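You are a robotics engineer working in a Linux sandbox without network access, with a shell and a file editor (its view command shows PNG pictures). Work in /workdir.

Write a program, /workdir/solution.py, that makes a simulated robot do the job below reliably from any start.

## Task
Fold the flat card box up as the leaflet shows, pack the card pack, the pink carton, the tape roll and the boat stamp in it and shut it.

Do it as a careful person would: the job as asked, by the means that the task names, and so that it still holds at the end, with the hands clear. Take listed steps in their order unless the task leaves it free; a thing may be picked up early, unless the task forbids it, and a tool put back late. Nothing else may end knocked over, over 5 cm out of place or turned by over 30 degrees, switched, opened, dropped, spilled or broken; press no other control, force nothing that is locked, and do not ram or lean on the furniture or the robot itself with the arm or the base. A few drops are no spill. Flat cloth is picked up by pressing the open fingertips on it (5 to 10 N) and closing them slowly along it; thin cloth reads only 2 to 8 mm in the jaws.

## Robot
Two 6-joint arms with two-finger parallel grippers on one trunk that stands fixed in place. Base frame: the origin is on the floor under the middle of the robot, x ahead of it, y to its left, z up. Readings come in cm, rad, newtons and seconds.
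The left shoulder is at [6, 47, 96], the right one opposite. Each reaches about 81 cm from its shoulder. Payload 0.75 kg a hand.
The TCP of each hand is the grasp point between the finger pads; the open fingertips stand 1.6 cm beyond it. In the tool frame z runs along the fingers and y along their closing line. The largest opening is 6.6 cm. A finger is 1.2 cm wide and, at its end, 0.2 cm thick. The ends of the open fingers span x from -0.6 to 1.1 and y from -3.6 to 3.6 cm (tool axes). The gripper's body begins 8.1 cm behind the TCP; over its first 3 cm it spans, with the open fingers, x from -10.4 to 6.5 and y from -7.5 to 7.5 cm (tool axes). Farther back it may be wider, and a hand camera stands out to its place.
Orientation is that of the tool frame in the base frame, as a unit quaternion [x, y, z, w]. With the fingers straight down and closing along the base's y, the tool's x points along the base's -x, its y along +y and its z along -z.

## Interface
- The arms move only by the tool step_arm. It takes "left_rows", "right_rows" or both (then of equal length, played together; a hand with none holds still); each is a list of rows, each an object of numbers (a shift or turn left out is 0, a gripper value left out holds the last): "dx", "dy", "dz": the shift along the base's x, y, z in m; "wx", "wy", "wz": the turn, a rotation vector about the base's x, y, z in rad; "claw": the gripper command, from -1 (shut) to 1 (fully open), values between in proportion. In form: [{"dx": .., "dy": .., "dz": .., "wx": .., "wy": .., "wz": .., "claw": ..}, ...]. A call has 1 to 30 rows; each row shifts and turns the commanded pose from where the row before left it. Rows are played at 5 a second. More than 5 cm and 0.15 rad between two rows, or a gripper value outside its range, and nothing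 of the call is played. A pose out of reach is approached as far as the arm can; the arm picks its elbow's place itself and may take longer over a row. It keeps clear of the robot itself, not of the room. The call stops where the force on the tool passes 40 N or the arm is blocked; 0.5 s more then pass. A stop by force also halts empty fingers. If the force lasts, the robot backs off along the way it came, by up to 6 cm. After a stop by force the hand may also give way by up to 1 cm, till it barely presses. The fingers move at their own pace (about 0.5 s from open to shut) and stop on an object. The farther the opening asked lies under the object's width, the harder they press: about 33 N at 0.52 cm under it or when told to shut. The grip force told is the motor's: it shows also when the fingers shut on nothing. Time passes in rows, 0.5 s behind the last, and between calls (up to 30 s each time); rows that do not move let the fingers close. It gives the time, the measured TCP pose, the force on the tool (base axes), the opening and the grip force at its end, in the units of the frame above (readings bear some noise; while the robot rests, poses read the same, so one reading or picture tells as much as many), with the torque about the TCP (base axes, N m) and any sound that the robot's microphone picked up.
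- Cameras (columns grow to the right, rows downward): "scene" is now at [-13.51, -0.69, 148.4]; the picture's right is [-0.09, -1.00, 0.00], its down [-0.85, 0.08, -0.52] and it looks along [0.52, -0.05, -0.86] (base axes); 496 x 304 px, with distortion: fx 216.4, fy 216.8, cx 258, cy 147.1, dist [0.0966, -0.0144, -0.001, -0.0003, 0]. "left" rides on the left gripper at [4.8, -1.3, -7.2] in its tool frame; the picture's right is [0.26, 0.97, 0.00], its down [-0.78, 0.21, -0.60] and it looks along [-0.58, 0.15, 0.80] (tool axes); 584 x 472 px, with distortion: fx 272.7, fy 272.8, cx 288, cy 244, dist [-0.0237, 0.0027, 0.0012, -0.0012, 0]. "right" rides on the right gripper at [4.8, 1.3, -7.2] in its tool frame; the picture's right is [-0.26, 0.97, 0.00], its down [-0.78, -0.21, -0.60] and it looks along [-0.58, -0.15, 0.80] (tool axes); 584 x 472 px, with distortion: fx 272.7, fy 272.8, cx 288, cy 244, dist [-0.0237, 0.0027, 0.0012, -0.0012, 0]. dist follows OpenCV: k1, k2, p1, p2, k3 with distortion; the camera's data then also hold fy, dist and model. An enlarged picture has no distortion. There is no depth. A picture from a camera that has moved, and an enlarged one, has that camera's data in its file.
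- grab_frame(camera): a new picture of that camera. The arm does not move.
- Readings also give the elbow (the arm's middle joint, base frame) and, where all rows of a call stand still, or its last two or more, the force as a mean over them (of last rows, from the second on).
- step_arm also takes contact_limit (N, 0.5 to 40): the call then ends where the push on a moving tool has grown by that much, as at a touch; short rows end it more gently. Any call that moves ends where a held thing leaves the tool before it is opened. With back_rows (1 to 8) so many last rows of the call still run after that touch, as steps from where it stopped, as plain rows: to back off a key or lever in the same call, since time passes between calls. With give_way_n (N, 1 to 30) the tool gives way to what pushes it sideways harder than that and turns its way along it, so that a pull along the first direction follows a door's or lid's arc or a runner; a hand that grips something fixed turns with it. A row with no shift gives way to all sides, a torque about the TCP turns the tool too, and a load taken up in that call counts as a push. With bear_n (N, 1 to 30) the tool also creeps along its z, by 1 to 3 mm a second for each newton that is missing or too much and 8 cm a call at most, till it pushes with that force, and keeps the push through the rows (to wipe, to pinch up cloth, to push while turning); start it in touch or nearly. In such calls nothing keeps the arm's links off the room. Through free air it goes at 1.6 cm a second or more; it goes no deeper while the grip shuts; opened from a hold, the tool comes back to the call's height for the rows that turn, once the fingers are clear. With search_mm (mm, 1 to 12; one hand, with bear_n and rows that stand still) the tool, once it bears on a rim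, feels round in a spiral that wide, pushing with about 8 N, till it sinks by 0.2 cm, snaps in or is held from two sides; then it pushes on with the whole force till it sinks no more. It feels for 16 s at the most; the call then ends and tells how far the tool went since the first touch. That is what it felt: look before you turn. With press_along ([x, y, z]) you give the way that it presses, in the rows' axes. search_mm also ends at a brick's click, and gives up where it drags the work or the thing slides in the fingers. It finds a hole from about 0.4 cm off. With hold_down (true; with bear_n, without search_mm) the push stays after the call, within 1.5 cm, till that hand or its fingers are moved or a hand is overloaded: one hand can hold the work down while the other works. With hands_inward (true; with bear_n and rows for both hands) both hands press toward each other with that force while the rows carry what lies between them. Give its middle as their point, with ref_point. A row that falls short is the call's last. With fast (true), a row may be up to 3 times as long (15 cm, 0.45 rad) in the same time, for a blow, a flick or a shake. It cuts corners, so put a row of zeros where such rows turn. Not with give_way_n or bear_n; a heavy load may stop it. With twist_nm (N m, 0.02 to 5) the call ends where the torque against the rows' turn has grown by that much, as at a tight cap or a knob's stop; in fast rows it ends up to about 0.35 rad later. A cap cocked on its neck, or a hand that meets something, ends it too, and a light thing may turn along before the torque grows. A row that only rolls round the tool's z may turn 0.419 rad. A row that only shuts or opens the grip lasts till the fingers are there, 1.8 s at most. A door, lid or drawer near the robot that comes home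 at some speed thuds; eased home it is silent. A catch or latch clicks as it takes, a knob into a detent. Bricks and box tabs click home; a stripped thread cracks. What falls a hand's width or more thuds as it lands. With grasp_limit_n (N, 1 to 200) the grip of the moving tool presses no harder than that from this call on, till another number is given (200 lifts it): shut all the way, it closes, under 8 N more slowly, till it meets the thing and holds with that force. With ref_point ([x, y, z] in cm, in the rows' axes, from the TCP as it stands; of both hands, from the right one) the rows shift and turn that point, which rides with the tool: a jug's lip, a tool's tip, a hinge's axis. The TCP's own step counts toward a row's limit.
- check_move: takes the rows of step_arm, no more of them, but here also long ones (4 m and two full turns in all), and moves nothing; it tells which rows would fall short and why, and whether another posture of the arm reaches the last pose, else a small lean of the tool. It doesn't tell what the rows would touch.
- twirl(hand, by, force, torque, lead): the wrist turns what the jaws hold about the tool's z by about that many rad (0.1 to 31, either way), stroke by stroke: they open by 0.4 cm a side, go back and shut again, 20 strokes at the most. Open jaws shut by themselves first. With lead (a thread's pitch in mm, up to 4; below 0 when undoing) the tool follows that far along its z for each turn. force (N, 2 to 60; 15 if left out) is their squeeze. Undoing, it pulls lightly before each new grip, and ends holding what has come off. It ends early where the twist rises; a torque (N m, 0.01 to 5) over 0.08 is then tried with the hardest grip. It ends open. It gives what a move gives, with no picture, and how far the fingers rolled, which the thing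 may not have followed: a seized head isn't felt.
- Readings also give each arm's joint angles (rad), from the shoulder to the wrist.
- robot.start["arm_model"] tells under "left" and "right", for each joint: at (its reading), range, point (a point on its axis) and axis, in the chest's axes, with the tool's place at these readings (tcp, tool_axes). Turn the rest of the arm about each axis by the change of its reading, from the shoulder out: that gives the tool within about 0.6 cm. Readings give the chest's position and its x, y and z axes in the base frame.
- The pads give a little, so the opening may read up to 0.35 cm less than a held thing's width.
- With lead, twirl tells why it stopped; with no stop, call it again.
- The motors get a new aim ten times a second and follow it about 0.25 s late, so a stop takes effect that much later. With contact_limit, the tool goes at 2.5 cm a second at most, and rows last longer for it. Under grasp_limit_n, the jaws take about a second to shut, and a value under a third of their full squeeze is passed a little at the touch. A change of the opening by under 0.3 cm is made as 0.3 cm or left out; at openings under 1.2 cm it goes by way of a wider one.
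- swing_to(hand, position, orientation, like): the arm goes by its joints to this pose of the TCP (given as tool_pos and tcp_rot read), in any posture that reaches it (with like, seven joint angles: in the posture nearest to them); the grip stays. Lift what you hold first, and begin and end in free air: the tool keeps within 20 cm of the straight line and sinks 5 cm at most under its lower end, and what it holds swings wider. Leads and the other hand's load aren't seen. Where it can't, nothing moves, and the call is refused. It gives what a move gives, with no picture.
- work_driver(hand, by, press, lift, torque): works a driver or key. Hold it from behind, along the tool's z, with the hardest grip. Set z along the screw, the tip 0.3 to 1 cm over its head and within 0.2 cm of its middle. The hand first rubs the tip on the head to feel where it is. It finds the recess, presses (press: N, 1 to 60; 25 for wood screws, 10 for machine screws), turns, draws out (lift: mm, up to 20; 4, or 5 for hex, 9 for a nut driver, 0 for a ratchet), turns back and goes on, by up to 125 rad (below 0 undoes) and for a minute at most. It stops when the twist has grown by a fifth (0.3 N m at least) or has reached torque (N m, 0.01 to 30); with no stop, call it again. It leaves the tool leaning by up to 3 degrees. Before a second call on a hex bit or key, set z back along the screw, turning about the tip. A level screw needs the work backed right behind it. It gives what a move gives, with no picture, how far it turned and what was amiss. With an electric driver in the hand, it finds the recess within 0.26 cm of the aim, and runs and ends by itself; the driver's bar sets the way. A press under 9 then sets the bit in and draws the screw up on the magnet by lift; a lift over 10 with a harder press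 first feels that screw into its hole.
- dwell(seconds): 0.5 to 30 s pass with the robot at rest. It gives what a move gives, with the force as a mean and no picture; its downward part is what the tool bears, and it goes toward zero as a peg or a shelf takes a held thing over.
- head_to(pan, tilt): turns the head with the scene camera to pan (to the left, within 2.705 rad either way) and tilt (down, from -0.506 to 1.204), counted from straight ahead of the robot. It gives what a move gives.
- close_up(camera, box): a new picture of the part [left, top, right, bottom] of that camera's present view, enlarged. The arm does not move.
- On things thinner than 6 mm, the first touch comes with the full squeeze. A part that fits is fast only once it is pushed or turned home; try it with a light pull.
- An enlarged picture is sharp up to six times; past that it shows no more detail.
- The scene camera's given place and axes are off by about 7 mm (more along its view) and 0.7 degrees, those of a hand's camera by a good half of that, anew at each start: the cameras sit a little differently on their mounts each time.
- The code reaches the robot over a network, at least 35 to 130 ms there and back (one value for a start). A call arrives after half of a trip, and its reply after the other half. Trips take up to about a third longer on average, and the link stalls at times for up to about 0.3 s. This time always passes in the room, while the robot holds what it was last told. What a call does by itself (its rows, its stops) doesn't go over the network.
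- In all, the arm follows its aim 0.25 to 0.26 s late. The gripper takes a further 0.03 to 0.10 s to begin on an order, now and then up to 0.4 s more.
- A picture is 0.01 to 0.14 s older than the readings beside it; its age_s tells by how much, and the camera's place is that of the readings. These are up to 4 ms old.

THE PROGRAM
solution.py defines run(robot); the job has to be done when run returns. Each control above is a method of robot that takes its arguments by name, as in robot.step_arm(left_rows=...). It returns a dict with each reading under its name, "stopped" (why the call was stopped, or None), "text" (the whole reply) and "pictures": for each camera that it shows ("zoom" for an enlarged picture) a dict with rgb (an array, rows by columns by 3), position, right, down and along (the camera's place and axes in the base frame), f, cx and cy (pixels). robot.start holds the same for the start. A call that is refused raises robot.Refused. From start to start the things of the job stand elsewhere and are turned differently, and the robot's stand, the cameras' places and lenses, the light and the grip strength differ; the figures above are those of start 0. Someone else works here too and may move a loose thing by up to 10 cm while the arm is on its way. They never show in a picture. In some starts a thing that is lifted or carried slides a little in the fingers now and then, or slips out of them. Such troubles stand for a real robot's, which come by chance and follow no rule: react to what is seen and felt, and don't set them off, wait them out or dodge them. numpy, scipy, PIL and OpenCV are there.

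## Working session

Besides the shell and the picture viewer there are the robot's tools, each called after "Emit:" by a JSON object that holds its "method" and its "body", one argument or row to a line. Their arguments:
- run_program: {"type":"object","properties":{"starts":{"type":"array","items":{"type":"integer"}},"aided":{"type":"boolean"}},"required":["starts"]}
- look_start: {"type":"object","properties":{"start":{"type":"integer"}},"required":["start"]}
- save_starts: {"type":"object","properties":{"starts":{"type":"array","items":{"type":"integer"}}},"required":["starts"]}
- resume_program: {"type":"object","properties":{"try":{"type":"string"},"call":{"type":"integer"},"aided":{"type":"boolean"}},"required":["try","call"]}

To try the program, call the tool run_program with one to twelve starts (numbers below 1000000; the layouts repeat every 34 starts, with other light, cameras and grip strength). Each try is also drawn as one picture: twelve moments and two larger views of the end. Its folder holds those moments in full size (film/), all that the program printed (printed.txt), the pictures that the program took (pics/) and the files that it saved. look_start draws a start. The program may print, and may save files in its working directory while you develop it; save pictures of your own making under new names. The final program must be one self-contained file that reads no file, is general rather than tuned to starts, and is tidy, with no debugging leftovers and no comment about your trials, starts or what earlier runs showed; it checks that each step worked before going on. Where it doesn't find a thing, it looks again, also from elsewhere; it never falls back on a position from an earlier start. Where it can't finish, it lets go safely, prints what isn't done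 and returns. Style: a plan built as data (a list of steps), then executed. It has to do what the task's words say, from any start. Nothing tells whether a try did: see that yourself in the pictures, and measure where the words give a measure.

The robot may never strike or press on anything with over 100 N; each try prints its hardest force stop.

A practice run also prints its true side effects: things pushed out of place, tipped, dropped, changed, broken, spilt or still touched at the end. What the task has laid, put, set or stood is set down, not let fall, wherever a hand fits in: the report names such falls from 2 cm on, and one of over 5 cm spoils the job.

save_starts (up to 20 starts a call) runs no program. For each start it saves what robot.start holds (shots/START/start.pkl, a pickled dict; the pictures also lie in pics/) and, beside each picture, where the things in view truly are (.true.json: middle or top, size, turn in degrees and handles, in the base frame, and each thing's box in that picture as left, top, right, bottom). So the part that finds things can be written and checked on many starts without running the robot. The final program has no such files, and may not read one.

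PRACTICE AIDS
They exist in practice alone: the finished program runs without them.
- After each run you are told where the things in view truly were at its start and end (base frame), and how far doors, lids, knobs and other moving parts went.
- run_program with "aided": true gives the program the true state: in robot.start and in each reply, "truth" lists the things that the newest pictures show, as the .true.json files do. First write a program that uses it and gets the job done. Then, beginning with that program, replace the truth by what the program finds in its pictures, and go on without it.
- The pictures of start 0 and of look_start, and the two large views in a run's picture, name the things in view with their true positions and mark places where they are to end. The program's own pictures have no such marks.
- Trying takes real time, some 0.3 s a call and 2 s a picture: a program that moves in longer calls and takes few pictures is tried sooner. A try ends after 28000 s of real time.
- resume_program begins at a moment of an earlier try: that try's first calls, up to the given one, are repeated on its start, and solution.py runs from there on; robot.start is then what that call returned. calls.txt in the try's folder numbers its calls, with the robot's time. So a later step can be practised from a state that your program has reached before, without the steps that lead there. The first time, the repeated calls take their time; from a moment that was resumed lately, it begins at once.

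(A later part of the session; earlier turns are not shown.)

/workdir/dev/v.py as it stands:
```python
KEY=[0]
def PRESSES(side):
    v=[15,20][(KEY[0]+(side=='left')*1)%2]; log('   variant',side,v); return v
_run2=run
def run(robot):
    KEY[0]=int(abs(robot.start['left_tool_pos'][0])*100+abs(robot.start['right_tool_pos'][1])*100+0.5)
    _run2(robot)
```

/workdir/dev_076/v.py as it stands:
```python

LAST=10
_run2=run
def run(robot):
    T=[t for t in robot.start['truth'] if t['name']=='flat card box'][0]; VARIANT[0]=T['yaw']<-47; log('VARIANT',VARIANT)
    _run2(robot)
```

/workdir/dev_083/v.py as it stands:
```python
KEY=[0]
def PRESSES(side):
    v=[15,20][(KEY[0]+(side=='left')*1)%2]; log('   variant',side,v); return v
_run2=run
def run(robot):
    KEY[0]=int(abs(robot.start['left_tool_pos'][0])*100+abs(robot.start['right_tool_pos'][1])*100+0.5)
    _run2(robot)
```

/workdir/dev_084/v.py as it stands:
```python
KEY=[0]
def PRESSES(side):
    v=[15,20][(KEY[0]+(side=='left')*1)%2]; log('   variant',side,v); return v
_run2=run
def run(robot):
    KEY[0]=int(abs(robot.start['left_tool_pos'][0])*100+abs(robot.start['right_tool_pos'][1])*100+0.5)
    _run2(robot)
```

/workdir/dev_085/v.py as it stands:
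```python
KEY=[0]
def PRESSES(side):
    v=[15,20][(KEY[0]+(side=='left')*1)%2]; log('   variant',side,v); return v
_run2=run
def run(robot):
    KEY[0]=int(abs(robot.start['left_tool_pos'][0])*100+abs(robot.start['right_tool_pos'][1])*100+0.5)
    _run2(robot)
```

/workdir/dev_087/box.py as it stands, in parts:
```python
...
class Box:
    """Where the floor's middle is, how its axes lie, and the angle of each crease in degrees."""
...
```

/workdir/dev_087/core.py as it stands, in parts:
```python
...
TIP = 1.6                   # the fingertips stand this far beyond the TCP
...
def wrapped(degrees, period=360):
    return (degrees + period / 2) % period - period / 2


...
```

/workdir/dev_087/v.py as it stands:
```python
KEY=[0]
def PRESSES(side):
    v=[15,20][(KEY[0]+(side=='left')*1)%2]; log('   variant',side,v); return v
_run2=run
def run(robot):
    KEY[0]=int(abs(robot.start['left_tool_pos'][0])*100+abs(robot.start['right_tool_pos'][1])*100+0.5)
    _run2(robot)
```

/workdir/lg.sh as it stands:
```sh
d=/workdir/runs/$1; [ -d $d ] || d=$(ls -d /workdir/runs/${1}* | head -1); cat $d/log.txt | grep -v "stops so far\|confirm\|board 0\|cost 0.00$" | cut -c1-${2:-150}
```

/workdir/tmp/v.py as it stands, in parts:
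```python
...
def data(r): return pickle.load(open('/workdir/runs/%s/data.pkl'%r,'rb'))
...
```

View /workdir/tmp/ends.png

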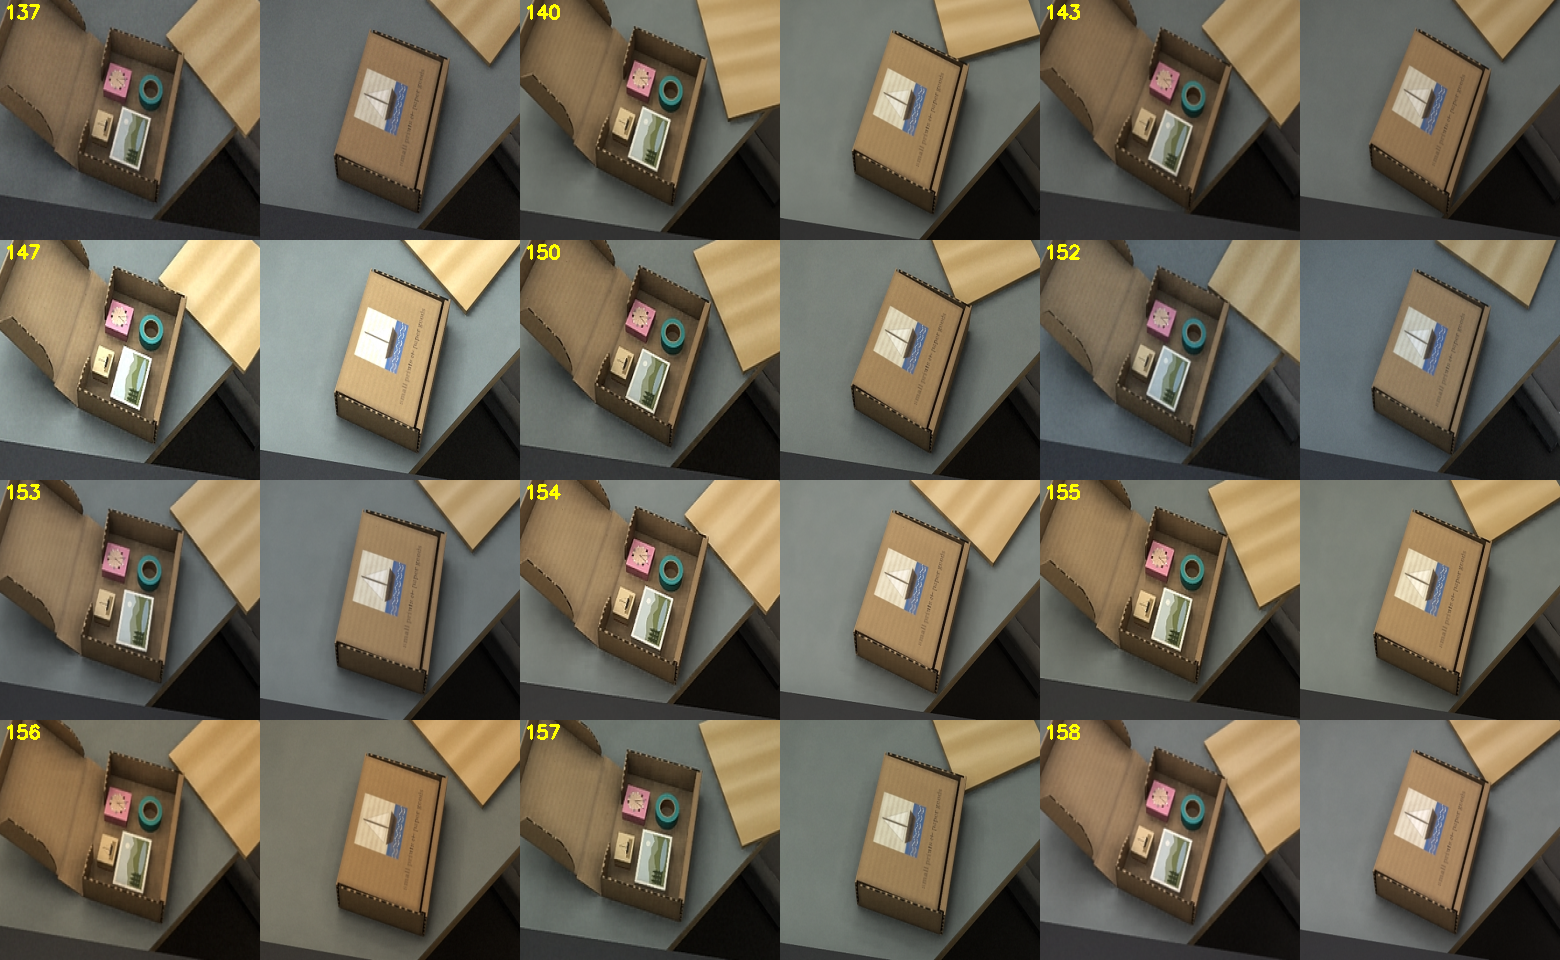

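```bash
cd /workdir && cat > tmp/seq.py <<'E'
import sys
for d in sys.argv[1:]:
    L=[l.split() for l in open(f'/workdir/runs/{d}/calls.txt')]
    out=[];n=0
    for l in L:
        if l[3]=='step_arm': n+=1
        else:
            if n: out.append(f'{n}@{l[0]}' if n>11 else str(n))
            n=0
    print(d,' '.join(out))
E
python3 tmp/seq.py 087_start156 087_start143 087_start150 087_start153; grep -h -B3 "STOP" runs/085_start*/log.txt | grep -E "STOP|STEP" | cut -c1-110 | head -40
```

```text
087_start156 4 3 2 1 2 1 1 2 1 3 1 1 1 1 1 1 1 3 3 13@73 3 12@95 1 7 3 14@133 1 7 3 29@186 3 23@218 3 31@258 3 29@296 1 9 4 26@349 3 26@384 1 6 2 7 3 26@452 3 20@481 3 19@509 3 45@563 3 24@596 3 22@627 2 7 3 27@679 3 32@720 3 32@761 3 24@794 9 2 4 13@847 1 4 11 2 4 12@905 2 7 13@939 3 18@976 6 25@1013 2 6 9
087_start143 4 3 2 1 2 1 2 2 1 3 1 2 1 1 1 1 1 3 3 12@74 3 12@96 1 6 3 14@133 1 9 3 25@184 3 27@220 3 27@256 3 29@294 1 8 3 26@345 1 6 3 29@397 1 6 2 8 3 23@463 3 17@489 3 18@516 3 39@564 3 45@618 3 23@650 3 25@684 4 28@722 3 30@761 4 34@805 3 23@837 10 2 7 12@893 1 6 12@924 1 4 12@953 1 5 12@983 3 19@1021 6 21@1054 2 7 9
087_start150 4 3 2 2 1 1 2 1 2 2 1 1 2 1 1 1 1 3 2 15@75 3 18@103 1 7 3 17@144 1 9 3 32@202 3 26@237 3 28@274 2 8 3 28@328 2 7 4 29@383 3 33@425 1 7 2 8 3 24@493 3 21@523 1 7 3 24@571 3 38@618 3 41@668 3 24@701 3 24@734 1 8 4 25@785 4 32@827 4 31@868 3 24@901 9 2 7 11 1 5 12@985 1 4 11 1 4 13@1043 3 17@1079 5 22@1112 2 7 9
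087_start153 3 3 2 1 2 2 1 2 1 3 1 2 2 1 1 1 1 2 3 14@75 3 14@99 1 6 3 16@138 1 7 3 26@188 2 7 3 38@251 3 29@289 3 27@325 1 8 4 29@380 3 27@416 1 6 2 7 3 23@481 3 17@507 3 18@534 3 39@582 3 22@613 3 24@646 2 7 3 23@694 3 28@731 3 30@770 3 23@802 9 2 7 14@859 1 5 12@889 2 2 2 5 13@927 2 4 13@958 3 18@995 6 25@1032 2 6 10
STEP stand up the left side 185
   STOP 210 stopped in row 17 (left hand): the force on the tool passed its limit at 40 N (the reading
STEP roll the front wall and lock its tabs 521
   STOP 552 stopped in row 2 (right hand): the held thing left the tool; the commanded pose is now the
STEP crease the left lid wing 690
   STOP 708 stopped in row 3 (left hand): the held thing left the tool; the commanded pose is now the 
STEP crease the right lid wing 729
   STOP 749 stopped in row 3 (left hand): the held thing left the tool; the commanded pose is now the 
STEP roll the front wall and lock its tabs 531
   STOP 554 stopped in row 2 (right hand): the held thing left the tool; the commanded pose is now the
STEP crease the left lid wing 691
   STOP 711 stopped in row 3 (left hand): the held thing left the tool; the commanded pose is now the 
STEP crease the right lid wing 733
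   STOP 753 stopped in row 3 (left hand): the held thing left the tool; the commanded pose is now the 
   STOP 865 stopped in row 16 (right hand): the held thing left the tool; the commanded pose is now th
   STOP 885 stopped in row 2 (right hand): the force on the tool passed its limit at 45 N (the reading
STEP stand up the left side 198
   STOP 224 stopped in row 17 (left hand): the force on the tool passed its limit at 40 N (the reading
STEP crease the left lid wing 699
   STOP 719 stopped in row 3 (left hand): the held thing left the tool; the commanded pose is now the 
STEP crease the right lid wing 741
   STOP 758 stopped in row 2 (left hand): the held thing left the tool; the commanded pose is now the 
   STOP 764 stopped in row 3 (left hand): the held thing left the tool; the commanded pose is now the 
STEP stand up the left side 194
   STOP 220 stopped in row 1 (left hand): the force on the tool passed its limit at 40 N (the readings
STEP roll the front wall and lock its tabs 533
   STOP 559 stopped in row 1 (right hand): the held thing left the tool; the commanded pose is now the
STEP crease the left lid wing 692
   STOP 708 stopped in row 2 (left hand): the held thing left the tool; the commanded pose is now the 
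   STOP 713 stopped in row 3 (left hand): the held thing left the tool; the commanded pose is now the 
STEP crease the right lid wing 731
   STOP 744 stopped in row 2 (left hand): the held thing left the tool; the commanded pose is now the 
STEP stand up the left side 210
   STOP 234 stopped in row 17 (left hand): the force on the tool passed its limit at 40 N (the reading
STEP roll the front wall and lock its tabs 529
   STOP 552 stopped in row 2 (right hand): the force on the tool passed its limit at 46 N (the reading
STEP crease the left lid wing 732
   STOP 749 stopped in row 3 (left hand): the held thing left the tool; the commanded pose is now the 
STEP crease the right lid wing 771
   STOP 787 stopped in row 2 (left hand): the held thing left the tool; the commanded pose is now the 
```

```bash
cd /workdir && cat tmp/v.py; cat tmp/m2.py; ./lg.sh 085_start74 150 | sed -n '/roll the front/,/raise the back/p'; python3 tmp/m2.py 085_start74 536 556 2>&1 | cut -c1-260
```

```text
import sys,pickle,os,time,json
os.chdir('/workdir/tmp')
exec(''.join(open('/workdir/dev/%s.py'%n).read() for n in os.environ.get('MODS','core box plan fold sight calib room pack spot').split()))
np.set_printoptions(precision=2, suppress=True, linewidth=200)
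def log(*a): pass
Z=np.zeros(3)
def data(r): return pickle.load(open('/workdir/runs/%s/data.pkl'%r,'rb'))
def start(i):
    s=pickle.load(open(f'/workdir/shots/{i}/start.pkl','rb')); T={}
    for c in ('scene','left','right'):
        for t in json.load(open(f'/workdir/shots/{i}/pics/000_{c}.true.json'))['things']: T[t['name'].replace('flat card box ','')]=t
    return s,T
def flat(T):
    X=Box(Z,np.eye(3)); A=[];B=[]
    for n in CREASES:
        if n in T: A.append(X.hinge(n)[0][:2]); B.append(T[n]['pivot'][:2])
    A,B=np.array(A),np.array(B); a,c=A-A.mean(0),B-B.mean(0); yaw=np.arctan2((a[:,0]*c[:,1]-a[:,1]*c[:,0]).sum(),(a*c).sum()); R=about(UP,np.degrees(yaw))
    return Box(np.r_[B.mean(0)-R[:2,:2]@A.mean(0),74.14],R)
def draw(v,X,k=1):
    im=np.ascontiguousarray(v.rgb[...,::-1].astype(np.uint8)); im[v.clear==0,0]=90; im=cv2.resize(im,None,fx=k,fy=k,interpolation=cv2.INTER_CUBIC); E=Edges(v,X)
    for p,f in zip(E.pixels,E.free): cv2.circle(im,tuple(int(x) for x in (p+.5)*k),1,(0,0,255) if f else (255,0,0),-1)
    return im
def mont(T,n,k=1,out='a'):
    T=[cv2.resize(t,T[0].shape[1::-1]) for t in T]
    while len(T)%n: T.append(T[0]*0)
    cv2.imwrite('/workdir/tmp/%s.png'%out,cv2.resize(np.vstack([np.hstack(T[i:i+n]) for i in range(0,len(T),n)]),None,fx=k,fy=k,interpolation=cv2.INTER_AREA))
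exec(open('/workdir/tmp/v.py').read())
# compact: only rows where the named angles change by >=thr
r=sys.argv[1]; a,b=int(sys.argv[2]),int(sys.argv[3]); thr=float(sys.argv[4]) if len(sys.argv)>4 else 3
names=(sys.argv[5] if len(sys.argv)>5 else "front wall,wall top,inner wall,right front ear,left front ear,right side,left side").split(',')
last=None; ls=None
for d in data(r):
    if d['tag']=='move' and a<=d['n']<=b:
        T=d["truth"]; X=Box(*d["box"]); G=lambda p:(p-X.middle)@X.axes; V=lambda p:p@X.axes
        A=np.array([T[n]["now"] if n in T else -999 for n in names]); B=T['flat card box']; B0=globals().get('B0') or B; sh=V(np.array(B['centre'])-B0['centre'])
        if last is None or np.abs(A-last).max()>=thr or d['stop'] or ls!=list(d['hands']):
            last=A; ls=list(d['hands'])
            s=' '.join('%s %s w%.1f F%s'%(k[0],','.join('%.1f'%x for x in G(h['pose'][0]+TIP*h['pose'][1][:,2])-sh),h['w'],','.join('%d'%x for x in V(h['force']))) for k,h in d['hands'].items())
            print(d['n'],s,'| %.1f %d %d |'%(sh[1],wrapped(B['yaw']-B0['yaw']),B['tilt']),' '.join('%.0f'%x for x in A),(d['stop'] or '')[32:50])
STEP roll the front wall and lock its tabs 529
   cost 0.31 [0.04 0.27 0.  ] ((4, 0, 20, 1), (0, 2, 30, 90, 180))
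   STOP 552 stopped in row 2 (right hand): the force on the tool passed its limit at 46 N (the reading
  TROUBLE the right hand was stopped
  look 569 0.73 [34.1  2.8] -19 err [0.7 0.3] 1 fw:48 iw:2 rs:91 ls:90
STEP roll the front wall and lock its tabs 569
   cost 0.30 [0.03 0.27 0.  ] ((4, 0, 20, 1), (0, 2, 30, 90, 180))
   press [0.25 0.   0.34] ((-4, 26, 150, 30), None)
   SOUND 605 heard: click, click
  look 617 0.70 [34.1  2.2] -21 err [0.6 0.3] 0 fw:87 wt:93(85) iw:95 rs:93 ls:92
STEP raise the back wall 617
536 l -0.0,2.1,2.7 w0.0 F0,0,3 | 0.0 0 0 | 36 50 2 90 92 88 77 
539 r 4.2,-12.9,7.6 w0.0 F0,1,3 | 0.0 0 0 | 36 50 2 90 92 88 77 
542 r 4.1,-7.7,6.2 w0.0 F-3,-8,2 | 0.0 0 0 | 59 58 2 90 92 88 77 
543 r 4.1,-7.3,6.0 w2.1 F-3,-10,2 | 0.0 0 0 | 64 70 3 90 92 88 77 
544 r 4.1,-6.9,5.7 w4.0 F-3,-11,2 | 0.0 0 0 | 70 80 4 90 92 88 77 
545 r 4.0,-6.6,5.2 w5.7 F-3,-11,2 | 0.0 0 0 | 78 84 6 90 104 88 82 
546 r 4.1,-6.0,4.7 w5.7 F-3,-11,4 | 0.0 0 0 | 84 86 6 90 111 88 86 
547 r 4.0,-5.8,4.2 w5.3 F-3,-12,4 | 0.0 0 0 | 84 92 7 92 111 89 90 
549 r 4.1,-5.1,3.9 w4.2 F-4,-18,16 | 0.0 0 0 | 84 94 10 92 108 90 92 
551 r 4.0,-5.0,3.7 w4.2 F-5,-23,25 | 0.0 0 0 | 85 91 14 92 108 89 92 
552 r 4.0,-5.0,3.7 w4.2 F-1,-2,5 | 0.1 0 0 | 86 87 18 91 108 89 92 he force on the to
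553 r 4.1,-5.0,3.8 w6.6 F0,1,0 | 0.1 0 0 | 90 87 10 92 94 89 89 
555 r 4.1,-5.2,4.4 w6.6 F-1,0,-5 | 0.1 0 0 | 88 83 10 90 92 88 89 
556 r 4.7,-5.2,7.1 w6.6 F0,0,-4 | 0.1 0 0 | 50 52 5 90 92 88 89 
```

```bash
cd /workdir && cat > tmp/r7.py <<'E'
exec(open('/workdir/tmp/v.py').read())
import glob
for r in sys.argv[1:]:
  for f in sorted(glob.glob(f'/workdir/runs/{r}_start*')):
    D=data(os.path.basename(f)); S={d['step']:d['n'] for d in D if d['tag']=='state'}
    if 13 not in S: continue
    def ang(n,k):
        M=[d for d in D if d['tag'] in('move','look') and d['n']<=n and k in d['truth']]
        return M[-1]['truth'][k]['now'] if M else -99
    M=[d for d in D if d['tag']=='move' and S[12]<d['n']<S[13]]
    mx=lambda k:max(d['truth'][k]['now'] for d in M)
    F=max(np.linalg.norm(d['hands']['right']['force']) for d in M if 'right' in d['hands'])
    print(os.path.basename(f),'ls',*['%.0f'%ang(S[i],'left side') for i in range(5,13)],'| rs',*['%.0f'%ang(S[i],'right side') for i in range(5,13)],'| ears %.0f %.0f max %.0f %.0f F %.0f calls %d'%(ang(S[12],'left front ear'),ang(S[12],'right front ear'),mx('left front ear'),mx('right front ear'),F,S[13]-S[12]))
E
python3 tmp/r7.py 084 085
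```

```text
084_start29 ls 88 88 82 79 79 79 79 80 | rs 87 84 84 84 83 88 88 88 | ears 92 92 max 105 93 F 18 calls 47
084_start30 ls 86 86 81 78 78 78 78 79 | rs 85 85 85 87 84 88 88 88 | ears 95 92 max 114 96 F 38 calls 111
084_start31 ls 89 89 84 80 80 80 80 80 | rs 87 82 82 84 83 88 88 88 | ears 92 92 max 107 95 F 15 calls 49
084_start32 ls 88 88 84 81 81 81 81 82 | rs 88 84 84 87 84 88 88 88 | ears 92 92 max 102 94 F 17 calls 47
084_start33 ls 87 87 87 77 77 77 77 79 | rs 90 85 85 87 86 90 90 90 | ears 93 91 max 106 96 F 16 calls 54
084_start35 ls 87 87 82 81 80 80 80 81 | rs 87 84 84 86 83 88 88 88 | ears 91 91 max 111 128 F 35 calls 59
084_start38 ls 87 87 83 80 80 80 80 80 | rs 88 85 85 85 78 84 84 84 | ears 92 91 max 105 99 F 16 calls 48
084_start41 ls 88 88 83 79 79 79 79 79 | rs 88 83 83 83 83 87 87 87 | ears 92 91 max 109 94 F 16 calls 56
084_start44 ls 87 87 81 78 78 78 78 79 | rs 88 84 84 88 85 89 89 89 | ears 92 91 max 113 94 F 36 calls 69
084_start53 ls 88 88 82 78 78 78 78 79 | rs 88 84 84 85 83 89 88 88 | ears 94 94 max 110 95 F 16 calls 74
084_start57 ls 88 87 82 78 78 78 78 79 | rs 88 82 82 85 83 88 88 88 | ears 92 91 max 110 96 F 18 calls 57
085_start68 ls 87 87 82 79 79 79 79 80 | rs 87 82 82 82 86 88 88 88 | ears 94 92 max 108 94 F 20 calls 54
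085_start70 ls 87 87 83 75 75 75 75 78 | rs 86 84 84 84 81 87 87 87 | ears 91 91 max 111 98 F 15 calls 47
085_start71 ls 87 87 83 81 81 81 81 82 | rs 89 82 82 82 83 87 87 87 | ears 92 91 max 103 93 F 24 calls 53
085_start73 ls 89 89 82 80 80 80 80 81 | rs 90 83 83 83 82 88 88 88 | ears 94 93 max 106 95 F 17 calls 48
085_start74 ls 88 88 83 76 76 76 76 77 | rs 87 84 84 84 85 88 88 88 | ears 92 90 max 111 93 F 35 calls 88
085_start76 ls 88 88 82 80 80 80 80 81 | rs 87 85 85 87 83 88 88 88 | ears 92 91 max 106 94 F 16 calls 47
085_start77 ls 88 88 82 78 78 78 78 80 | rs 86 83 83 83 84 88 88 88 | ears 92 90 max 108 94 F 15 calls 49
085_start78 ls 87 87 79 77 77 78 78 79 | rs 88 84 84 84 85 88 88 88 | ears 92 90 max 110 94 F 15 calls 60
085_start80 ls 87 87 82 81 81 83 83 84 | rs 87 82 82 84 84 87 87 87 | ears 94 92 max 102 98 F 16 calls 45
085_start81 ls 87 87 84 81 81 81 81 82 | rs 87 82 82 84 83 88 88 88 | ears 92 91 max 106 96 F 16 calls 48
085_start83 ls 87 87 82 78 78 78 78 79 | rs 87 82 82 82 83 88 88 88 | ears 92 91 max 110 95 F 20 calls 53
085_start98 ls 87 86 82 80 80 81 85 85 | rs 87 82 82 82 84 86 86 86 | ears 94 91 max 100 97 F 15 calls 66
```

```bash
cd /workdir && ./lg.sh 085_start74 120 | sed -n '/left back ear/,/lift the front wall/p' | grep -v confirm; python3 tmp/m2.py 085_start74 270 480 2 "left side,left back ear,left front ear,right side,right back ear,right front ear" | cut -c1-150 | awk 'NR<=110'
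```

```text
STEP fold in the left back ear 280
   cost 0.33 [0.28 0.05 0.  ] ((20, 0, -1), (5, -10, 0, 0, 90))
  look 316 0.75 [35.9  7.6] -55 err [0.5 0.3] 1 rs:86 ls:85 lbe:92
STEP fold in the left front ear 316
  bring [38.71 12.29] 42 cost 0.43
   carry left 0.00 10 10
  look 331 0.76 [38.4 12.3] 38 err [0.5 0.4] -0 rs:87 ls:86
   cost 0.51 [0.46 0.05 0.  ] ((0, 0, 1), (5, 10, 0, 0, 45))
  look 371 0.75 [38.4 12.3] 38 err [0.6 0.3] -0 rs:87 ls:77 lfe:91
STEP fold in the right back ear 371
   cost 0.15 [0.   0.15 0.  ] ((0, 0, -1), (-5, -14, 15, 225, 0))
  look 407 0.74 [38.2 12.2] 38 err [0.5 0.3] 0 rs:88 rbe:94 ls:77
STEP crease the front wall's top 407
  bring [34.56  1.65] -22 cost 0.09
   carry left 0.28 5 6
  look 423 0.74 [35.6  4.2] -8 err [0.6 0.3] 0 rs:90 ls:77
  bring [34.56  1.65] -22 cost 0.09
   carry left 0.30 3 3
  look 439 0.73 [34.9  1.9] -20 err [0.6 0.3] 1 rs:91 ls:77
   cost 0.09 [0.   0.07 0.09] ((4, 40, 20, 1), (-3, 0, 0, 0, 270))
  look 472 0.74 [35.1  2.1] -19 err [0.7 0.4] 1 fw:1 wt:49 iw:1
STEP lift the front wall 472
270 r 8.4,-3.5,1.5 w0.6 F6,-14,3 | 0.0 0 0 | 88 -39 -39 91 -40 172 
271 r 8.2,-3.6,6.1 w2.0 F-1,0,-5 | 0.0 0 0 | 88 -39 -39 84 -40 94 
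272 r 8.1,-3.8,8.7 w2.0 F0,0,-4 | 0.0 0 0 | 88 -39 -39 84 -40 91 
273 l -5.7,9.8,6.8 w0.0 F0,0,-4 | 0.1 0 0 | 88 -39 -39 84 -40 91 
274 r 27.7,-22.7,22.2 w6.6 F2,6,0 | 0.1 0 0 | 88 -39 -39 84 -40 91 
276 l -24.6,11.9,19.7 w6.6 F4,4,0 | 0.1 0 0 | 88 -39 -39 84 -40 91 
282 r 14.2,-29.7,21.8 w0.0 F2,-5,-1 | 0.1 0 0 | 88 -39 -39 84 -40 91 
290 l -11.7,7.5,3.1 w0.0 F-4,-2,4 | 0.1 0 0 | 88 -39 -39 84 -40 91 
293 l -10.9,8.9,1.1 w0.0 F-4,-2,3 | 0.1 0 0 | 88 -34 -39 84 -40 91 
294 l -10.1,9.3,1.0 w0.0 F-5,-3,3 | 0.1 0 0 | 88 -21 -39 84 -40 91 
295 l -9.4,9.7,1.1 w0.0 F-4,-3,3 | 0.1 0 0 | 88 -8 -39 84 -40 91 
296 l -8.6,9.6,1.1 w0.0 F-5,-3,3 | 0.1 0 0 | 88 6 -39 84 -40 91 
297 l -7.8,9.6,1.1 w0.0 F-4,-3,3 | 0.1 0 0 | 88 24 -39 84 -40 91 
298 l -7.1,9.2,1.2 w0.0 F-6,-2,2 | 0.1 0 0 | 88 41 -39 84 -40 91 
299 l -6.2,8.8,1.3 w0.0 F-5,-2,3 | 0.1 0 0 | 88 59 -39 84 -40 91 
300 l -6.4,8.1,1.5 w1.8 F1,1,-5 | 0.1 0 0 | 88 76 -39 84 -40 91 
301 l -7.1,7.1,1.4 w3.7 F0,0,-4 | 0.1 0 0 | 87 94 -39 84 -40 91 
302 l -8.0,6.2,1.4 w5.6 F1,0,-4 | 0.1 0 0 | 85 108 -39 84 -40 91 
303 l -8.2,5.6,1.6 w6.0 F8,2,-6 | 0.1 0 0 | 84 117 -39 84 -40 91 
304 l -8.5,4.9,1.4 w6.0 F8,5,-4 | 0.1 0 0 | 84 128 -39 84 -40 91 
305 l -8.9,4.0,1.5 w6.0 F8,3,-4 | 0.1 0 0 | 83 141 -39 84 -40 91 
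306 l -8.4,3.2,1.4 w0.7 F-7,-2,2 | 0.1 0 0 | 89 172 -39 84 -40 91 
307 l -8.3,3.3,6.5 w2.0 F0,0,-4 | 0.1 0 0 | 83 93 -39 84 -40 91 
309 r 5.1,-10.3,7.1 w0.0 F-1,2,-4 | 0.0 0 0 | 83 92 -39 84 -40 91 
310 l -27.0,10.7,20.9 w6.6 F3,3,0 | 0.0 0 0 | 83 92 -39 84 -40 91 
312 r 35.9,-30.9,22.4 w6.6 F1,6,0 | 0.0 0 0 | 83 92 -39 84 -40 91 
317 l -9.2,-1.0,11.6 w3.0 F1,1,1 | 0.0 0 0 | 83 92 -39 84 -40 91 
323 l -8.8,-1.0,2.1 w0.2 F0,0,5 | -0.1 0 0 | 85 92 -39 84 -40 91 
333 r -41.2,-23.5,21.8 w0.0 F-5,0,-3 | 2.1 94 0 | 85 92 -39 84 -40 91 
336 l 0.2,7.8,6.2 w0.0 F-1,5,2 | 2.1 94 0 | 85 92 -39 84 -40 91 
345 r -17.4,-9.9,3.1 w0.0 F1,0,3 | 2.1 94 0 | 85 92 -39 84 -40 91 
350 r -15.2,-12.0,1.2 w0.0 F-8,-4,2 | 2.1 94 0 | 85 92 -23 84 -40 91 
351 r -14.2,-12.4,1.1 w0.0 F7,4,-5 | 2.1 94 0 | 85 92 -7 84 -40 91 
352 r -13.3,-12.6,1.1 w0.0 F7,3,-5 | 2.1 94 0 | 85 92 6 84 -40 91 
353 r -12.4,-12.5,1.1 w0.0 F-7,-1,3 | 2.1 94 0 | 85 92 21 84 -40 91 
354 r -11.4,-12.2,1.1 w0.0 F-9,-2,3 | 2.1 94 0 | 85 92 39 84 -40 91 
355 r -10.5,-11.7,1.3 w0.0 F-10,-3,1 | 2.1 94 0 | 85 92 54 84 -40 91 
356 r -10.8,-10.5,1.4 w1.9 F-10,-4,1 | 2.1 94 0 | 85 92 75 84 -40 91 
357 r -11.3,-9.6,1.6 w3.8 F-10,-4,1 | 2.1 94 0 | 85 92 90 84 -40 91 
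358 r -12.2,-8.5,1.3 w5.6 F-13,-6,2 | 2.1 94 0 | 88 92 108 84 -40 91 
359 r -12.5,-7.6,1.4 w5.9 F-14,-6,1 | 2.1 94 0 | 88 92 120 84 -40 91 
360 r -12.7,-6.8,1.5 w5.9 F-15,-6,2 | 2.1 94 0 | 87 92 128 84 -40 91 
361 r -13.4,-5.6,1.2 w5.9 F19,8,-3 | 2.1 94 0 | 87 92 144 84 -40 91 
362 r -13.1,-5.4,1.6 w0.8 F-10,-4,1 | 2.1 94 0 | 87 92 172 84 -40 91 
363 r -13.3,-5.5,6.4 w2.0 F12,5,-3 | 2.1 94 0 | 76 92 92 84 -40 91 
365 l 0.3,8.7,6.8 w0.0 F0,0,-6 | 2.2 94 0 | 76 92 92 84 -40 91 
366 r -41.4,-21.3,22.9 w6.6 F5,0,2 | 2.2 94 0 | 76 92 92 84 -40 91 
368 l 2.5,22.4,21.0 w6.6 F4,-3,0 | 2.2 94 0 | 76 92 92 84 -40 91 
373 r -18.5,-27.2,14.5 w0.0 F-8,0,0 | 2.2 94 0 | 76 92 92 84 -40 91 
381 l 7.2,5.1,3.2 w0.0 F2,0,2 | 2.2 94 0 | 76 92 92 84 -40 91 
385 l 6.2,6.5,1.1 w0.0 F6,-9,-4 | 2.2 94 0 | 76 92 92 84 -29 91 
386 l 5.6,7.2,1.2 w0.0 F5,-9,-4 | 2.2 94 0 | 76 92 92 84 -16 91 
387 l 4.8,7.3,1.2 w0.0 F4,-9,-5 | 2.2 94 0 | 76 92 92 84 -5 91 
388 l 3.8,7.5,1.2 w0.0 F5,-6,-4 | 2.2 94 0 | 76 92 92 84 12 91 
389 l 3.0,7.3,1.3 w0.0 F4,-6,-5 | 2.2 94 0 | 76 92 92 86 26 91 
390 l 2.3,7.1,1.3 w0.0 F6,-5,-4 | 2.2 94 0 | 76 92 92 86 38 91 
391 l 1.4,6.6,1.3 w0.0 F1,0,-5 | 2.2 94 0 | 76 92 92 88 53 91 
392 l 1.6,5.7,1.5 w1.8 F0,0,-5 | 2.2 94 0 | 76 92 92 87 74 91 
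393 l 2.3,5.0,1.5 w3.7 F-1,0,-3 | 2.2 94 0 | 76 92 92 87 88 91 
394 l 3.0,4.3,1.3 w5.6 F-2,7,2 | 2.2 94 0 | 76 92 92 92 102 91 
395 l 3.7,3.4,1.4 w6.0 F-1,5,2 | 2.2 94 0 | 76 92 92 90 116 91 
396 l 3.9,2.7,1.4 w6.0 F-2,8,2 | 2.2 94 0 | 76 92 92 90 126 91 
397 l 4.2,2.0,1.5 w6.0 F-3,7,1 | 2.2 94 0 | 76 92 92 88 136 91 
398 l 3.7,1.1,1.9 w0.7 F0,2,6 | 2.2 94 0 | 76 92 92 91 172 91 
399 l 3.5,1.0,6.8 w2.0 F0,-1,-4 | 2.2 94 0 | 76 92 92 85 94 91 
400 l 3.4,0.9,10.0 w2.0 F0,-1,-5 | 2.2 94 0 | 76 92 92 85 91 91 
401 r -10.7,-16.5,7.0 w0.0 F11,2,-2 | 2.2 94 0 | 76 92 92 85 91 91 
402 l 2.9,22.3,21.0 w6.6 F4,-3,0 | 2.2 94 0 | 76 92 92 85 91 91 
403 r -30.0,-31.3,20.0 w6.6 F8,-2,0 | 2.2 94 0 | 76 92 92 85 91 91 
408 l 6.7,7.2,15.5 w3.0 F-3,5,0 | 2.2 94 0 | 76 92 92 85 91 91 
415 l 4.3,-1.3,2.0 w0.2 F-1,3,4 | 2.1 94 0 | 76 92 92 87 91 91 
432 l 8.7,4.7,2.3 w0.2 F-7,5,5 | -3.6 48 0 | 76 92 92 90 91 91 
433 l 8.4,3.9,6.2 w2.0 F12,-8,-4 | -5.8 35 0 | 76 92 92 88 91 91 
441 r 2.8,-12.0,4.1 w0.0 F-2,-4,3 | -5.7 35 0 | 76 92 92 88 91 91 
442 l -9.0,10.3,18.0 w0.0 F-5,4,0 | -5.7 35 0 | 76 92 92 88 91 91 
450 r 2.5,-12.1,0.5 w0.0 F-2,-5,4 | -5.7 35 0 | 76 92 92 88 91 91 
466 l -4.3,6.0,7.1 w0.0 F0,0,-5 | -5.6 36 0 | 76 92 92 88 91 91 
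467 r 4.3,-28.5,21.1 w6.6 F4,4,0 | -5.6 36 0 | 76 92 92 88 91 91 
468 l -20.4,45.7,22.1 w6.6 F5,2,2 | -5.6 36 0 | 76 92 92 88 91 91 
473 r 2.8,-9.6,10.6 w3.0 F-4,-5,1 | -5.6 36 0 | 76 92 92 88 91 91 
474 l -12.6,14.8,19.0 w0.0 F-4,3,1 | -5.6 36 0 | 76 92 92 88 91 91 
```

```bash
cd /workdir && ./lg.sh 085_start70 150 | sed -n '/pack the card/,/pack the pink/p'; cat > tmp/g5.py <<'E'
exec(open('/workdir/tmp/v.py').read())
r=sys.argv[1]; a,b=int(sys.argv[2]),int(sys.argv[3]); name=sys.argv[4]
for d in data(r):
    if d['tag']=='move' and a<=d['n']<=b:
        T=d["truth"]; X=Box(*d["box"]); G=lambda p:(np.array(p)-X.middle)@X.axes
        g=T[name]; print(d['n'],*['%s %s w%.1f'%(k[0],G(h['pose'][0]+TIP*h['pose'][1][:,2]),h['w']) for k,h in d['hands'].items()],G(g['centre']),g.get('tilt'),round(wrapped(g['yaw']-X.yaw,180)),(d['stop'] or '')[:60])
E
python3 tmp/g5.py 085_start70 855 900 "card pack"; grep -l "held thing" runs/08[3-5]*/log.txt | while read f; do awk -v f=$f '/^STEP/{s=$0} /STOP/ && s ~ /pack|goods/ {print f, s, substr($0,1,90)} /TROUBLE/{print f, s, $0}' $f; done
```

```text
STEP pack the card pack 852
   good 854 card pack 0.97 [51.3 -9.7 74.9] 303 err [0.4 0.1 0. ] -2
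   options [(0.41, 'right', (90, 0, 1, 0))] 1.0068522792199488
   good 858 card pack 0.96 [51.4 -9.7 74.9] 306 err [0.5 0.1 0. ] 1
   good 858 card pack 0.58 [51.1 -9.4 74.9] 306 err [0.2 0.4 0. ] 1
   STOP 865 stopped in row 16 (right hand): the held thing left the tool; the commanded pose is now th
  TROUBLE the right hand was stopped
  look 875 0.70 [35.  2.] -15 err [0.4 0.2] -0 
STEP pack the card pack 875
   good 877 card pack 0.97 [37.6 -1.  74.3] 336 err [ 0.5  0.2 -0. ] 1
   options [(0.1, 'left', (90, -10, 1, 0)), (0.03, 'right', (90, 0, 1, 0))] -1.9577826609741322
   good 881 card pack 0.96 [37.6 -1.  74.3] 336 err [ 0.5  0.2 -0. ] 1
   good 881 card pack 0.90 [37.5 -1.  74.3] 336 err [ 0.4  0.2 -0. ] 1
   STOP 885 stopped in row 2 (right hand): the force on the tool passed its limit at 45 N (the reading
  TROUBLE the right hand was stopped
  look 895 0.64 [34.9  1.3] -17 err [0.4 0.1] -1 
STEP pack the card pack 895
   good 897 card pack 0.97 [37.4 -1.5 74.3] 333 err [ 0.4  0.2 -0. ] -1
   options [(0.1, 'left', (90, -10, 1, 0)), (0.01, 'right', (90, 0, 1, 0))] -2.4248758406199897
   good 901 card pack 0.96 [37.6 -1.4 74.3] 333 err [ 0.6  0.3 -0. ] -1
   good 901 card pack 0.78 [37.4 -1.5 74.3] 336 err [ 0.4  0.2 -0. ] 2
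  TROUBLE the box has moved
  look 931 0.64 [34.8 -0. ] -19 err [0.4 0.2] 0 
STEP pack the card pack 931
   good 933 card pack 0.97 [37.9 -1.6 74.3] 333 err [ 0.4  0.2 -0. ] 0
   options [(0.11, 'left', (90, -10, 1, 0)), (0.02, 'right', (90, 0, 1, 0))] -2.2480272864509914
   good 937 card pack 0.97 [38.  -1.6 74.3] 333 err [ 0.5  0.2 -0. ] 0
   good 937 card pack 0.81 [37.8 -1.6 74.3] 333 err [ 0.3  0.2 -0. ] 0
  look 964 0.63 [34.8 -0.1] -19 err [0.4 0.2] -0 
   good 966 card pack 0.97 [31.5  0.  74.3] 342 err [ 0.4  0.1 -0. ] 1
STEP pack the pink carton 966
855 r [ 18.1  -16.27  15.62] w6.6 [18.4  -7.23  1.56] 0 -40 
856 r [18.5  -6.99  5.27] w6.6 [18.4  -7.23  1.56] 0 -40 
859 r [18.72 -6.94  3.1 ] w6.6 [18.4  -7.23  1.56] 0 -40 
860 r [18.88 -6.98  1.29] w6.6 [18.4  -7.23  1.56] 0 -40 
861 r [18.97 -7.13  0.9 ] w6.6 [18.4  -7.23  1.56] 0 -40 
862 r [18.73 -6.88  1.22] w6.6 [18.4  -7.23  1.56] 0 -40 
863 r [18.89 -6.95  1.05] w6.6 [18.4  -7.23  1.56] 0 -40 
864 r [18.88 -6.96  1.04] w4.9 [18.47 -7.11  1.56] 0 -40 
865 r [ 0.48 -1.64  6.22] w0.0 [ 2.83 -2.53  0.96] 0 -10 stopped in row 16 (right hand): the held thing left the tool
866 r [ 0.51 -1.65  6.23] w3.0 [ 2.83 -2.53  0.96] 0 -10 
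867 r [ 0.51 -1.65  6.23] w3.0 [ 2.83 -2.53  0.96] 0 -10 
868 r [ 0.44 -1.76  6.92] w3.0 [ 2.83 -2.53  0.96] 0 -10 
869 r [ 0.45 -1.75  9.77] w3.0 [ 2.83 -2.53  0.96] 0 -10 
870 r [ 0.44 -1.79 13.75] w3.0 [ 2.83 -2.53  0.96] 0 -10 
871 r [  1.77 -35.85  22.19] w6.6 [ 2.83 -2.53  0.96] 0 -10 
872 r [  2.35 -34.8   20.41] w6.6 [ 2.83 -2.53  0.96] 0 -10 
878 r [  7.93 -12.45  14.02] w6.6 [ 2.83 -2.53  0.96] 0 -10 
879 r [ 2.91 -2.48  5.73] w6.6 [ 2.83 -2.53  0.96] 0 -10 
882 r [ 3.25 -1.69  2.86] w6.6 [ 2.83 -2.53  0.96] 0 -10 
883 r [ 3.19 -1.84  1.78] w6.6 [ 2.86 -3.04  0.96] 0 -11 
884 r [ 3.25 -1.84  1.76] w6.6 [ 2.86 -3.04  0.96] 0 -11 
885 r [ 3.27 -1.78  1.79] w6.6 [ 2.93 -2.92  0.96] 0 -11 stopped in row 2 (right hand): the force on the tool passed 
886 r [ 3.25 -1.76  1.79] w6.6 [ 2.93 -2.92  0.96] 0 -11 
887 r [ 3.25 -1.77  1.8 ] w6.6 [ 2.93 -2.92  0.96] 0 -11 
888 r [ 3.18 -1.94  2.34] w6.6 [ 2.86 -3.04  0.96] 0 -11 
889 r [ 3.15 -1.98  5.42] w6.6 [ 2.86 -3.04  0.96] 0 -11 
890 r [ 3.13 -2.03  9.47] w6.6 [ 2.86 -3.04  0.96] 0 -11 
891 r [  7.08 -26.71  21.62] w6.6 [ 2.86 -3.04  0.96] 0 -11 
892 r [  2.5  -34.82  21.03] w6.6 [ 2.86 -3.04  0.96] 0 -11 
898 r [  7.97 -11.3   13.3 ] w6.6 [ 2.83 -2.29  0.96] 0 -9 
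899 r [ 2.9  -1.96  5.18] w6.6 [ 2.83 -2.29  0.96] 0 -9 
runs/083_start10/log.txt STEP fold in the left front ear 352   TROUBLE the right hand was stopped
runs/083_start10/log.txt STEP crease the front wall's top 496   TROUBLE the right hand was stopped
runs/083_start10/log.txt STEP bend the left lid wing 812   TROUBLE the right hand met something on its way
runs/083_start10/log.txt STEP bend the left lid wing 824   TROUBLE the right hand met something on its way
runs/083_start10/log.txt STEP bend the right lid wing 858   TROUBLE the right hand met something on its way
runs/083_start10/log.txt STEP crease the left lid wing 912   TROUBLE the right hand met something on its way
runs/083_start10/log.txt STEP crease the right lid wing 972   TROUBLE the right hand met something on its way
runs/083_start10/log.txt STEP pack the pink carton 1123    STOP 1127 stopped in row 17 (right hand): the arm was blocked; the commanded pose is no
runs/083_start10/log.txt STEP pack the pink carton 1123   TROUBLE the right hand met something on its way
runs/083_start10/log.txt STEP pack the pink carton 1131    STOP 1134 stopped in row 17 (right hand): the arm was blocked; the commanded pose is no
runs/083_start10/log.txt STEP pack the pink carton 1131   TROUBLE the right hand met something on its way
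runs/083_start10/log.txt STEP pack the pink carton 1138    STOP 1141 stopped in row 17 (right hand): the arm was blocked; the commanded pose is no
runs/083_start10/log.txt STEP pack the pink carton 1138   TROUBLE the right hand met something on its way
runs/083_start10/log.txt STEP pack the pink carton 1145    STOP 1148 stopped in row 18 (right hand): the arm was blocked; the commanded pose is no
runs/083_start10/log.txt STEP pack the pink carton 1145   TROUBLE the right hand met something on its way
runs/083_start10/log.txt STEP pack the pink carton 1152    STOP 1155 stopped in row 17 (right hand): the arm was blocked; the commanded pose is no
runs/083_start10/log.txt STEP pack the pink carton 1152   TROUBLE the right hand met something on its way
runs/083_start10/log.txt STEP pack the pink carton 1159    STOP 1162 stopped in row 18 (right hand): the arm was blocked; the commanded pose is no
runs/083_start10/log.txt STEP pack the pink carton 1159   TROUBLE the right hand met something on its way
runs/083_start19/log.txt STEP roll the front wall and lock its tabs 551   TROUBLE the right hand was stopped
runs/083_start19/log.txt STEP shut the lid 1029   TROUBLE the right hand was stopped
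runs/083_start20/log.txt STEP fold in the left front ear 293   TROUBLE the right hand was stopped
runs/083_start20/log.txt STEP pack the boat stamp 1056   TROUBLE the box has moved
runs/083_start20/log.txt STEP shut the lid 1138   TROUBLE the right hand was stopped
runs/083_start21/log.txt STEP shut the lid 1016   TROUBLE the right hand was stopped
runs/083_start23/log.txt STEP pack the card pack 902   TROUBLE the card pack isn't where it should be
runs/083_start23/log.txt STEP pack the card pack 918   TROUBLE the card pack isn't where it should be
runs/083_start23/log.txt STEP pack the card pack 935   TROUBLE the card pack isn't where it should be
runs/083_start23/log.txt STEP pack the card pack 952   TROUBLE the card pack isn't where it should be
runs/083_start23/log.txt STEP pack the card pack 969   TROUBLE the card pack isn't where it should be
runs/083_start23/log.txt STEP pack the card pack 1001   TROUBLE the card pack isn't where it should be
runs/083_start24/log.txt STEP shut the lid 961   TROUBLE the right hand was stopped
runs/083_start25/log.txt STEP roll the front wall and lock its tabs 553   TROUBLE the right hand was stopped
runs/083_start25/log.txt STEP pack the boat stamp 1032   TROUBLE the boat stamp isn't where it should be
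runs/083_start28/log.txt STEP fold in the left front ear 310   TROUBLE the right hand was stopped
runs/083_start30/log.txt STEP lift the right side 77   TROUBLE the hands were stopped
runs/083_start30/log.txt STEP lift the right side 77   TROUBLE the hands were stopped
runs/083_start30/log.txt STEP lift the right side 77   TROUBLE the hands were stopped
runs/083_start30/log.txt STEP fold in the right front ear 318   TROUBLE the right hand was stopped
runs/083_start30/log.txt STEP fold in the right back ear 748   TROUBLE the left hand was stopped
runs/083_start30/log.txt STEP bend the left lid wing 1162   TROUBLE the right hand met something on its way
runs/083_start30/log.txt STEP pack the pink carton 1440    STOP 1443 stopped in row 24 (right hand): the force on the tool passed its limit at 40 
runs/083_start30/log.txt STEP pack the pink carton 1440   TROUBLE the right hand met something on its way
runs/083_start30/log.txt STEP pack the pink carton 1452    STOP 1455 stopped in row 21 (right hand): the force on the tool passed its limit at 40 
runs/083_start30/log.txt STEP pack the pink carton 1452   TROUBLE the right hand met something on its way
runs/083_start30/log.txt STEP pack the pink carton 1464    STOP 1467 stopped in row 20 (right hand): the force on the tool passed its limit at 40 
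runs/083_start30/log.txt STEP pack the pink carton 1464   TROUBLE the right hand met something on its way
runs/083_start30/log.txt STEP pack the pink carton 1476    STOP 1479 stopped in row 21 (right hand): the force on the tool passed its limit at 40 
runs/083_start30/log.txt STEP pack the pink carton 1476   TROUBLE the right hand met something on its way
runs/083_start30/log.txt STEP pack the pink carton 1488    STOP 1491 stopped in row 21 (right hand): the force on the tool passed its limit at 40 
runs/083_start30/log.txt STEP pack the pink carton 1488   TROUBLE the right hand met something on its way
runs/083_start30/log.txt STEP pack the pink carton 1500    STOP 1503 stopped in row 19 (right hand): the force on the tool passed its limit at 40 
runs/083_start30/log.txt STEP pack the pink carton 1500   TROUBLE the right hand met something on its way
runs/084_start30/log.txt STEP lift the right side 79   TROUBLE the hands were stopped
runs/084_start30/log.txt STEP fold in the right back ear 469   TROUBLE the left hand was stopped
runs/084_start30/log.txt STEP roll the front wall and lock its tabs 717   TROUBLE the right hand was stopped
runs/084_start41/log.txt STEP lift the left side 102   TROUBLE there is no room for the hands
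runs/084_start41/log.txt STEP lift the left side 237   TROUBLE the card isn't in the right hand's jaws
runs/084_start41/log.txt STEP stand up the right side 306   TROUBLE there is no room to move the box
runs/085_start70/log.txt STEP pack the card pack 852    STOP 865 stopped in row 16 (right hand): the held thing left the tool; the commanded po
runs/085_start70/log.txt STEP pack the card pack 852   TROUBLE the right hand was stopped
runs/085_start70/log.txt STEP pack the card pack 875    STOP 885 stopped in row 2 (right hand): the force on the tool passed its limit at 45 N 
runs/085_start70/log.txt STEP pack the card pack 875   TROUBLE the right hand was stopped
runs/085_start70/log.txt STEP pack the card pack 895   TROUBLE the box has moved
runs/085_start71/log.txt STEP put the board back 1078   TROUBLE the board with the goods is not to be seen
runs/085_start71/log.txt STEP put the board back 1096   TROUBLE the board with the goods is not to be seen
runs/085_start71/log.txt STEP put the board back 1100   TROUBLE the board with the goods is not to be seen
runs/085_start71/log.txt STEP put the board back 1104   TROUBLE the board with the goods is not to be seen
runs/085_start71/log.txt STEP put the board back 1108   TROUBLE the board with the goods is not to be seen
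runs/085_start71/log.txt STEP put the board back 1112   TROUBLE the board with the goods is not to be seen
runs/085_start71/log.txt STEP put the board back 1112   TROUBLE every try to put the board back has failed
runs/085_start73/log.txt STEP stand up the left side 194   TROUBLE the left hand was stopped
runs/085_start74/log.txt STEP roll the front wall and lock its tabs 529   TROUBLE the right hand was stopped
runs/085_start78/log.txt STEP lift the right side 75   TROUBLE the hands were stopped
runs/085_start78/log.txt STEP lift the right side 75   TROUBLE the hands were stopped
runs/085_start80/log.txt STEP fold in the left front ear 351   TROUBLE the right hand was stopped
runs/085_start98/log.txt STEP lift the right side 80   TROUBLE the hands were stopped
runs/085_start98/log.txt STEP lift the right side 80   TROUBLE the hands were stopped
```

```bash
cd /workdir && for r in 085_start80 083_start20 083_start28; do ./lg.sh $r 170 | sed -n '/left front ear/,/right back ear/p' | grep -v confirm; done; python3 tmp/m2.py 085_start80 366 396 2 "left side,left front ear,front wall" | cut -c1-150
```

```text
STEP fold in the left front ear 351
  bring [38.68 11.81] 41 cost 0.57
   carry left 0.17 10 10
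  look 366 0.69 [38.2 11.5] 36 err [0.2 0.3] 0 rs:83 ls:83 lfe:-38(-65)
   cost 0.75 [0.7  0.05 0.  ] ((0, 0, 1), (5, 10, 0, 0, 45))
   STOP 382 stopped in row 3 (right hand): the force on the tool passed its limit at 40 N (the reading
  TROUBLE the right hand was stopped
  look 399 0.72 [38.4 11.6] 39 err [0.2 0.3] -0 rs:84 ls:85 lfe:-59
STEP fold in the left front ear 399
  bring [35.85 14.64] 53 cost 0.50
   carry left 0.00 3 3
  look 412 0.72 [35.8 14.3] 51 err [0.2 0.3] 0 rs:86 ls:86
   cost 0.55 [0.5  0.05 0.  ] ((0, 10, 1), (5, 10, 0, 0, 45))
  look 454 0.71 [35.9 14.5] 52 err [0.2 0.3] 0 rs:86 ls:83 lfe:94
STEP fold in the right back ear 454
STEP fold in the left front ear 293
  bring [38.61 11.74] 41 cost 0.61
   carry left 0.17 10 10
  look 310 0.73 [38.4 12.2] 39 err [0.3 0.1] 0 rs:88 ls:82 lfe:-38(-62)
   cost 0.63 [0.58 0.05 0.  ] ((0, 0, 1), (5, 10, 0, 0, 45))
   STOP 325 stopped in row 3 (right hand): the force on the tool passed its limit at 40 N (the reading
  TROUBLE the right hand was stopped
  look 342 0.76 [38.5 12.5] 40 err [0.2 0.2] -0 rs:89 ls:85 lfe:-57
STEP fold in the left front ear 342
  bring [35.78 14.57] 53 cost 0.54
   carry left 0.00 3 3
  look 357 0.77 [36.2 14.1] 51 err [0.3 0.1] -1 rs:90 ls:85
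   cost 0.59 [0.54 0.05 0.  ] ((0, 10, 1), (5, 10, 0, 0, 45))
  look 417 0.75 [35.8 14. ] 50 err [0.3 0.1] -1 rs:90 ls:71 lfe:93
STEP fold in the right back ear 417
STEP fold in the left front ear 310
  bring [38.99 13.68] 53 cost 0.42
   carry left 0.39 10 10
  look 327 0.71 [38.6 13.4] 50 err [ 0.4 -0.1] -0 TILT 2 rs:89 ls:81 lfe:-36(-70)
   cost 0.55 [0.5  0.05 0.  ] ((0, 10, 1), (5, 10, 0, 0, 45))
   STOP 342 stopped in row 3 (right hand): the force on the tool passed its limit at 42 N (the reading
  TROUBLE the right hand was stopped
  look 358 0.74 [38.6 13.5] 51 err [ 0.4 -0.1] -1 rs:89 ls:85 lfe:-56
STEP fold in the left front ear 358
   cost 0.54 [0.49 0.05 0.  ] ((0, 10, 1), (5, 10, 0, 0, 45))
  look 397 0.75 [38.5 13.7] 52 err [ 0.4 -0.1] -0 rs:89 ls:74 lfe:91
STEP fold in the right back ear 397
368 r -35.6,-22.5,21.7 w0.0 F0,0,-1 | 0.0 0 1 | 82 -65 -0 
371 l 4.8,9.8,6.2 w0.0 F-1,6,1 | 0.0 0 1 | 82 -65 -0 
380 l 4.8,10.6,0.0 w0.0 F1,-3,21 | 0.0 0 1 | 82 -62 -0 
381 r -12.3,-8.0,3.8 w0.0 F-11,-2,17 | 0.0 1 0 | 84 -61 0 
382 r -12.5,-7.9,3.7 w0.0 F3,2,-1 | 0.0 3 0 | 84 -64 0 he force on the to
383 l 5.4,10.5,0.7 w3.0 F-1,2,-2 | -0.0 3 0 | 84 -61 0 
388 r -12.0,-7.9,3.7 w3.0 F3,1,-1 | -0.0 3 0 | 84 -61 0 
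396 l 7.8,24.7,22.0 w6.6 F4,-4,1 | -0.0 3 0 | 84 -61 0 
```

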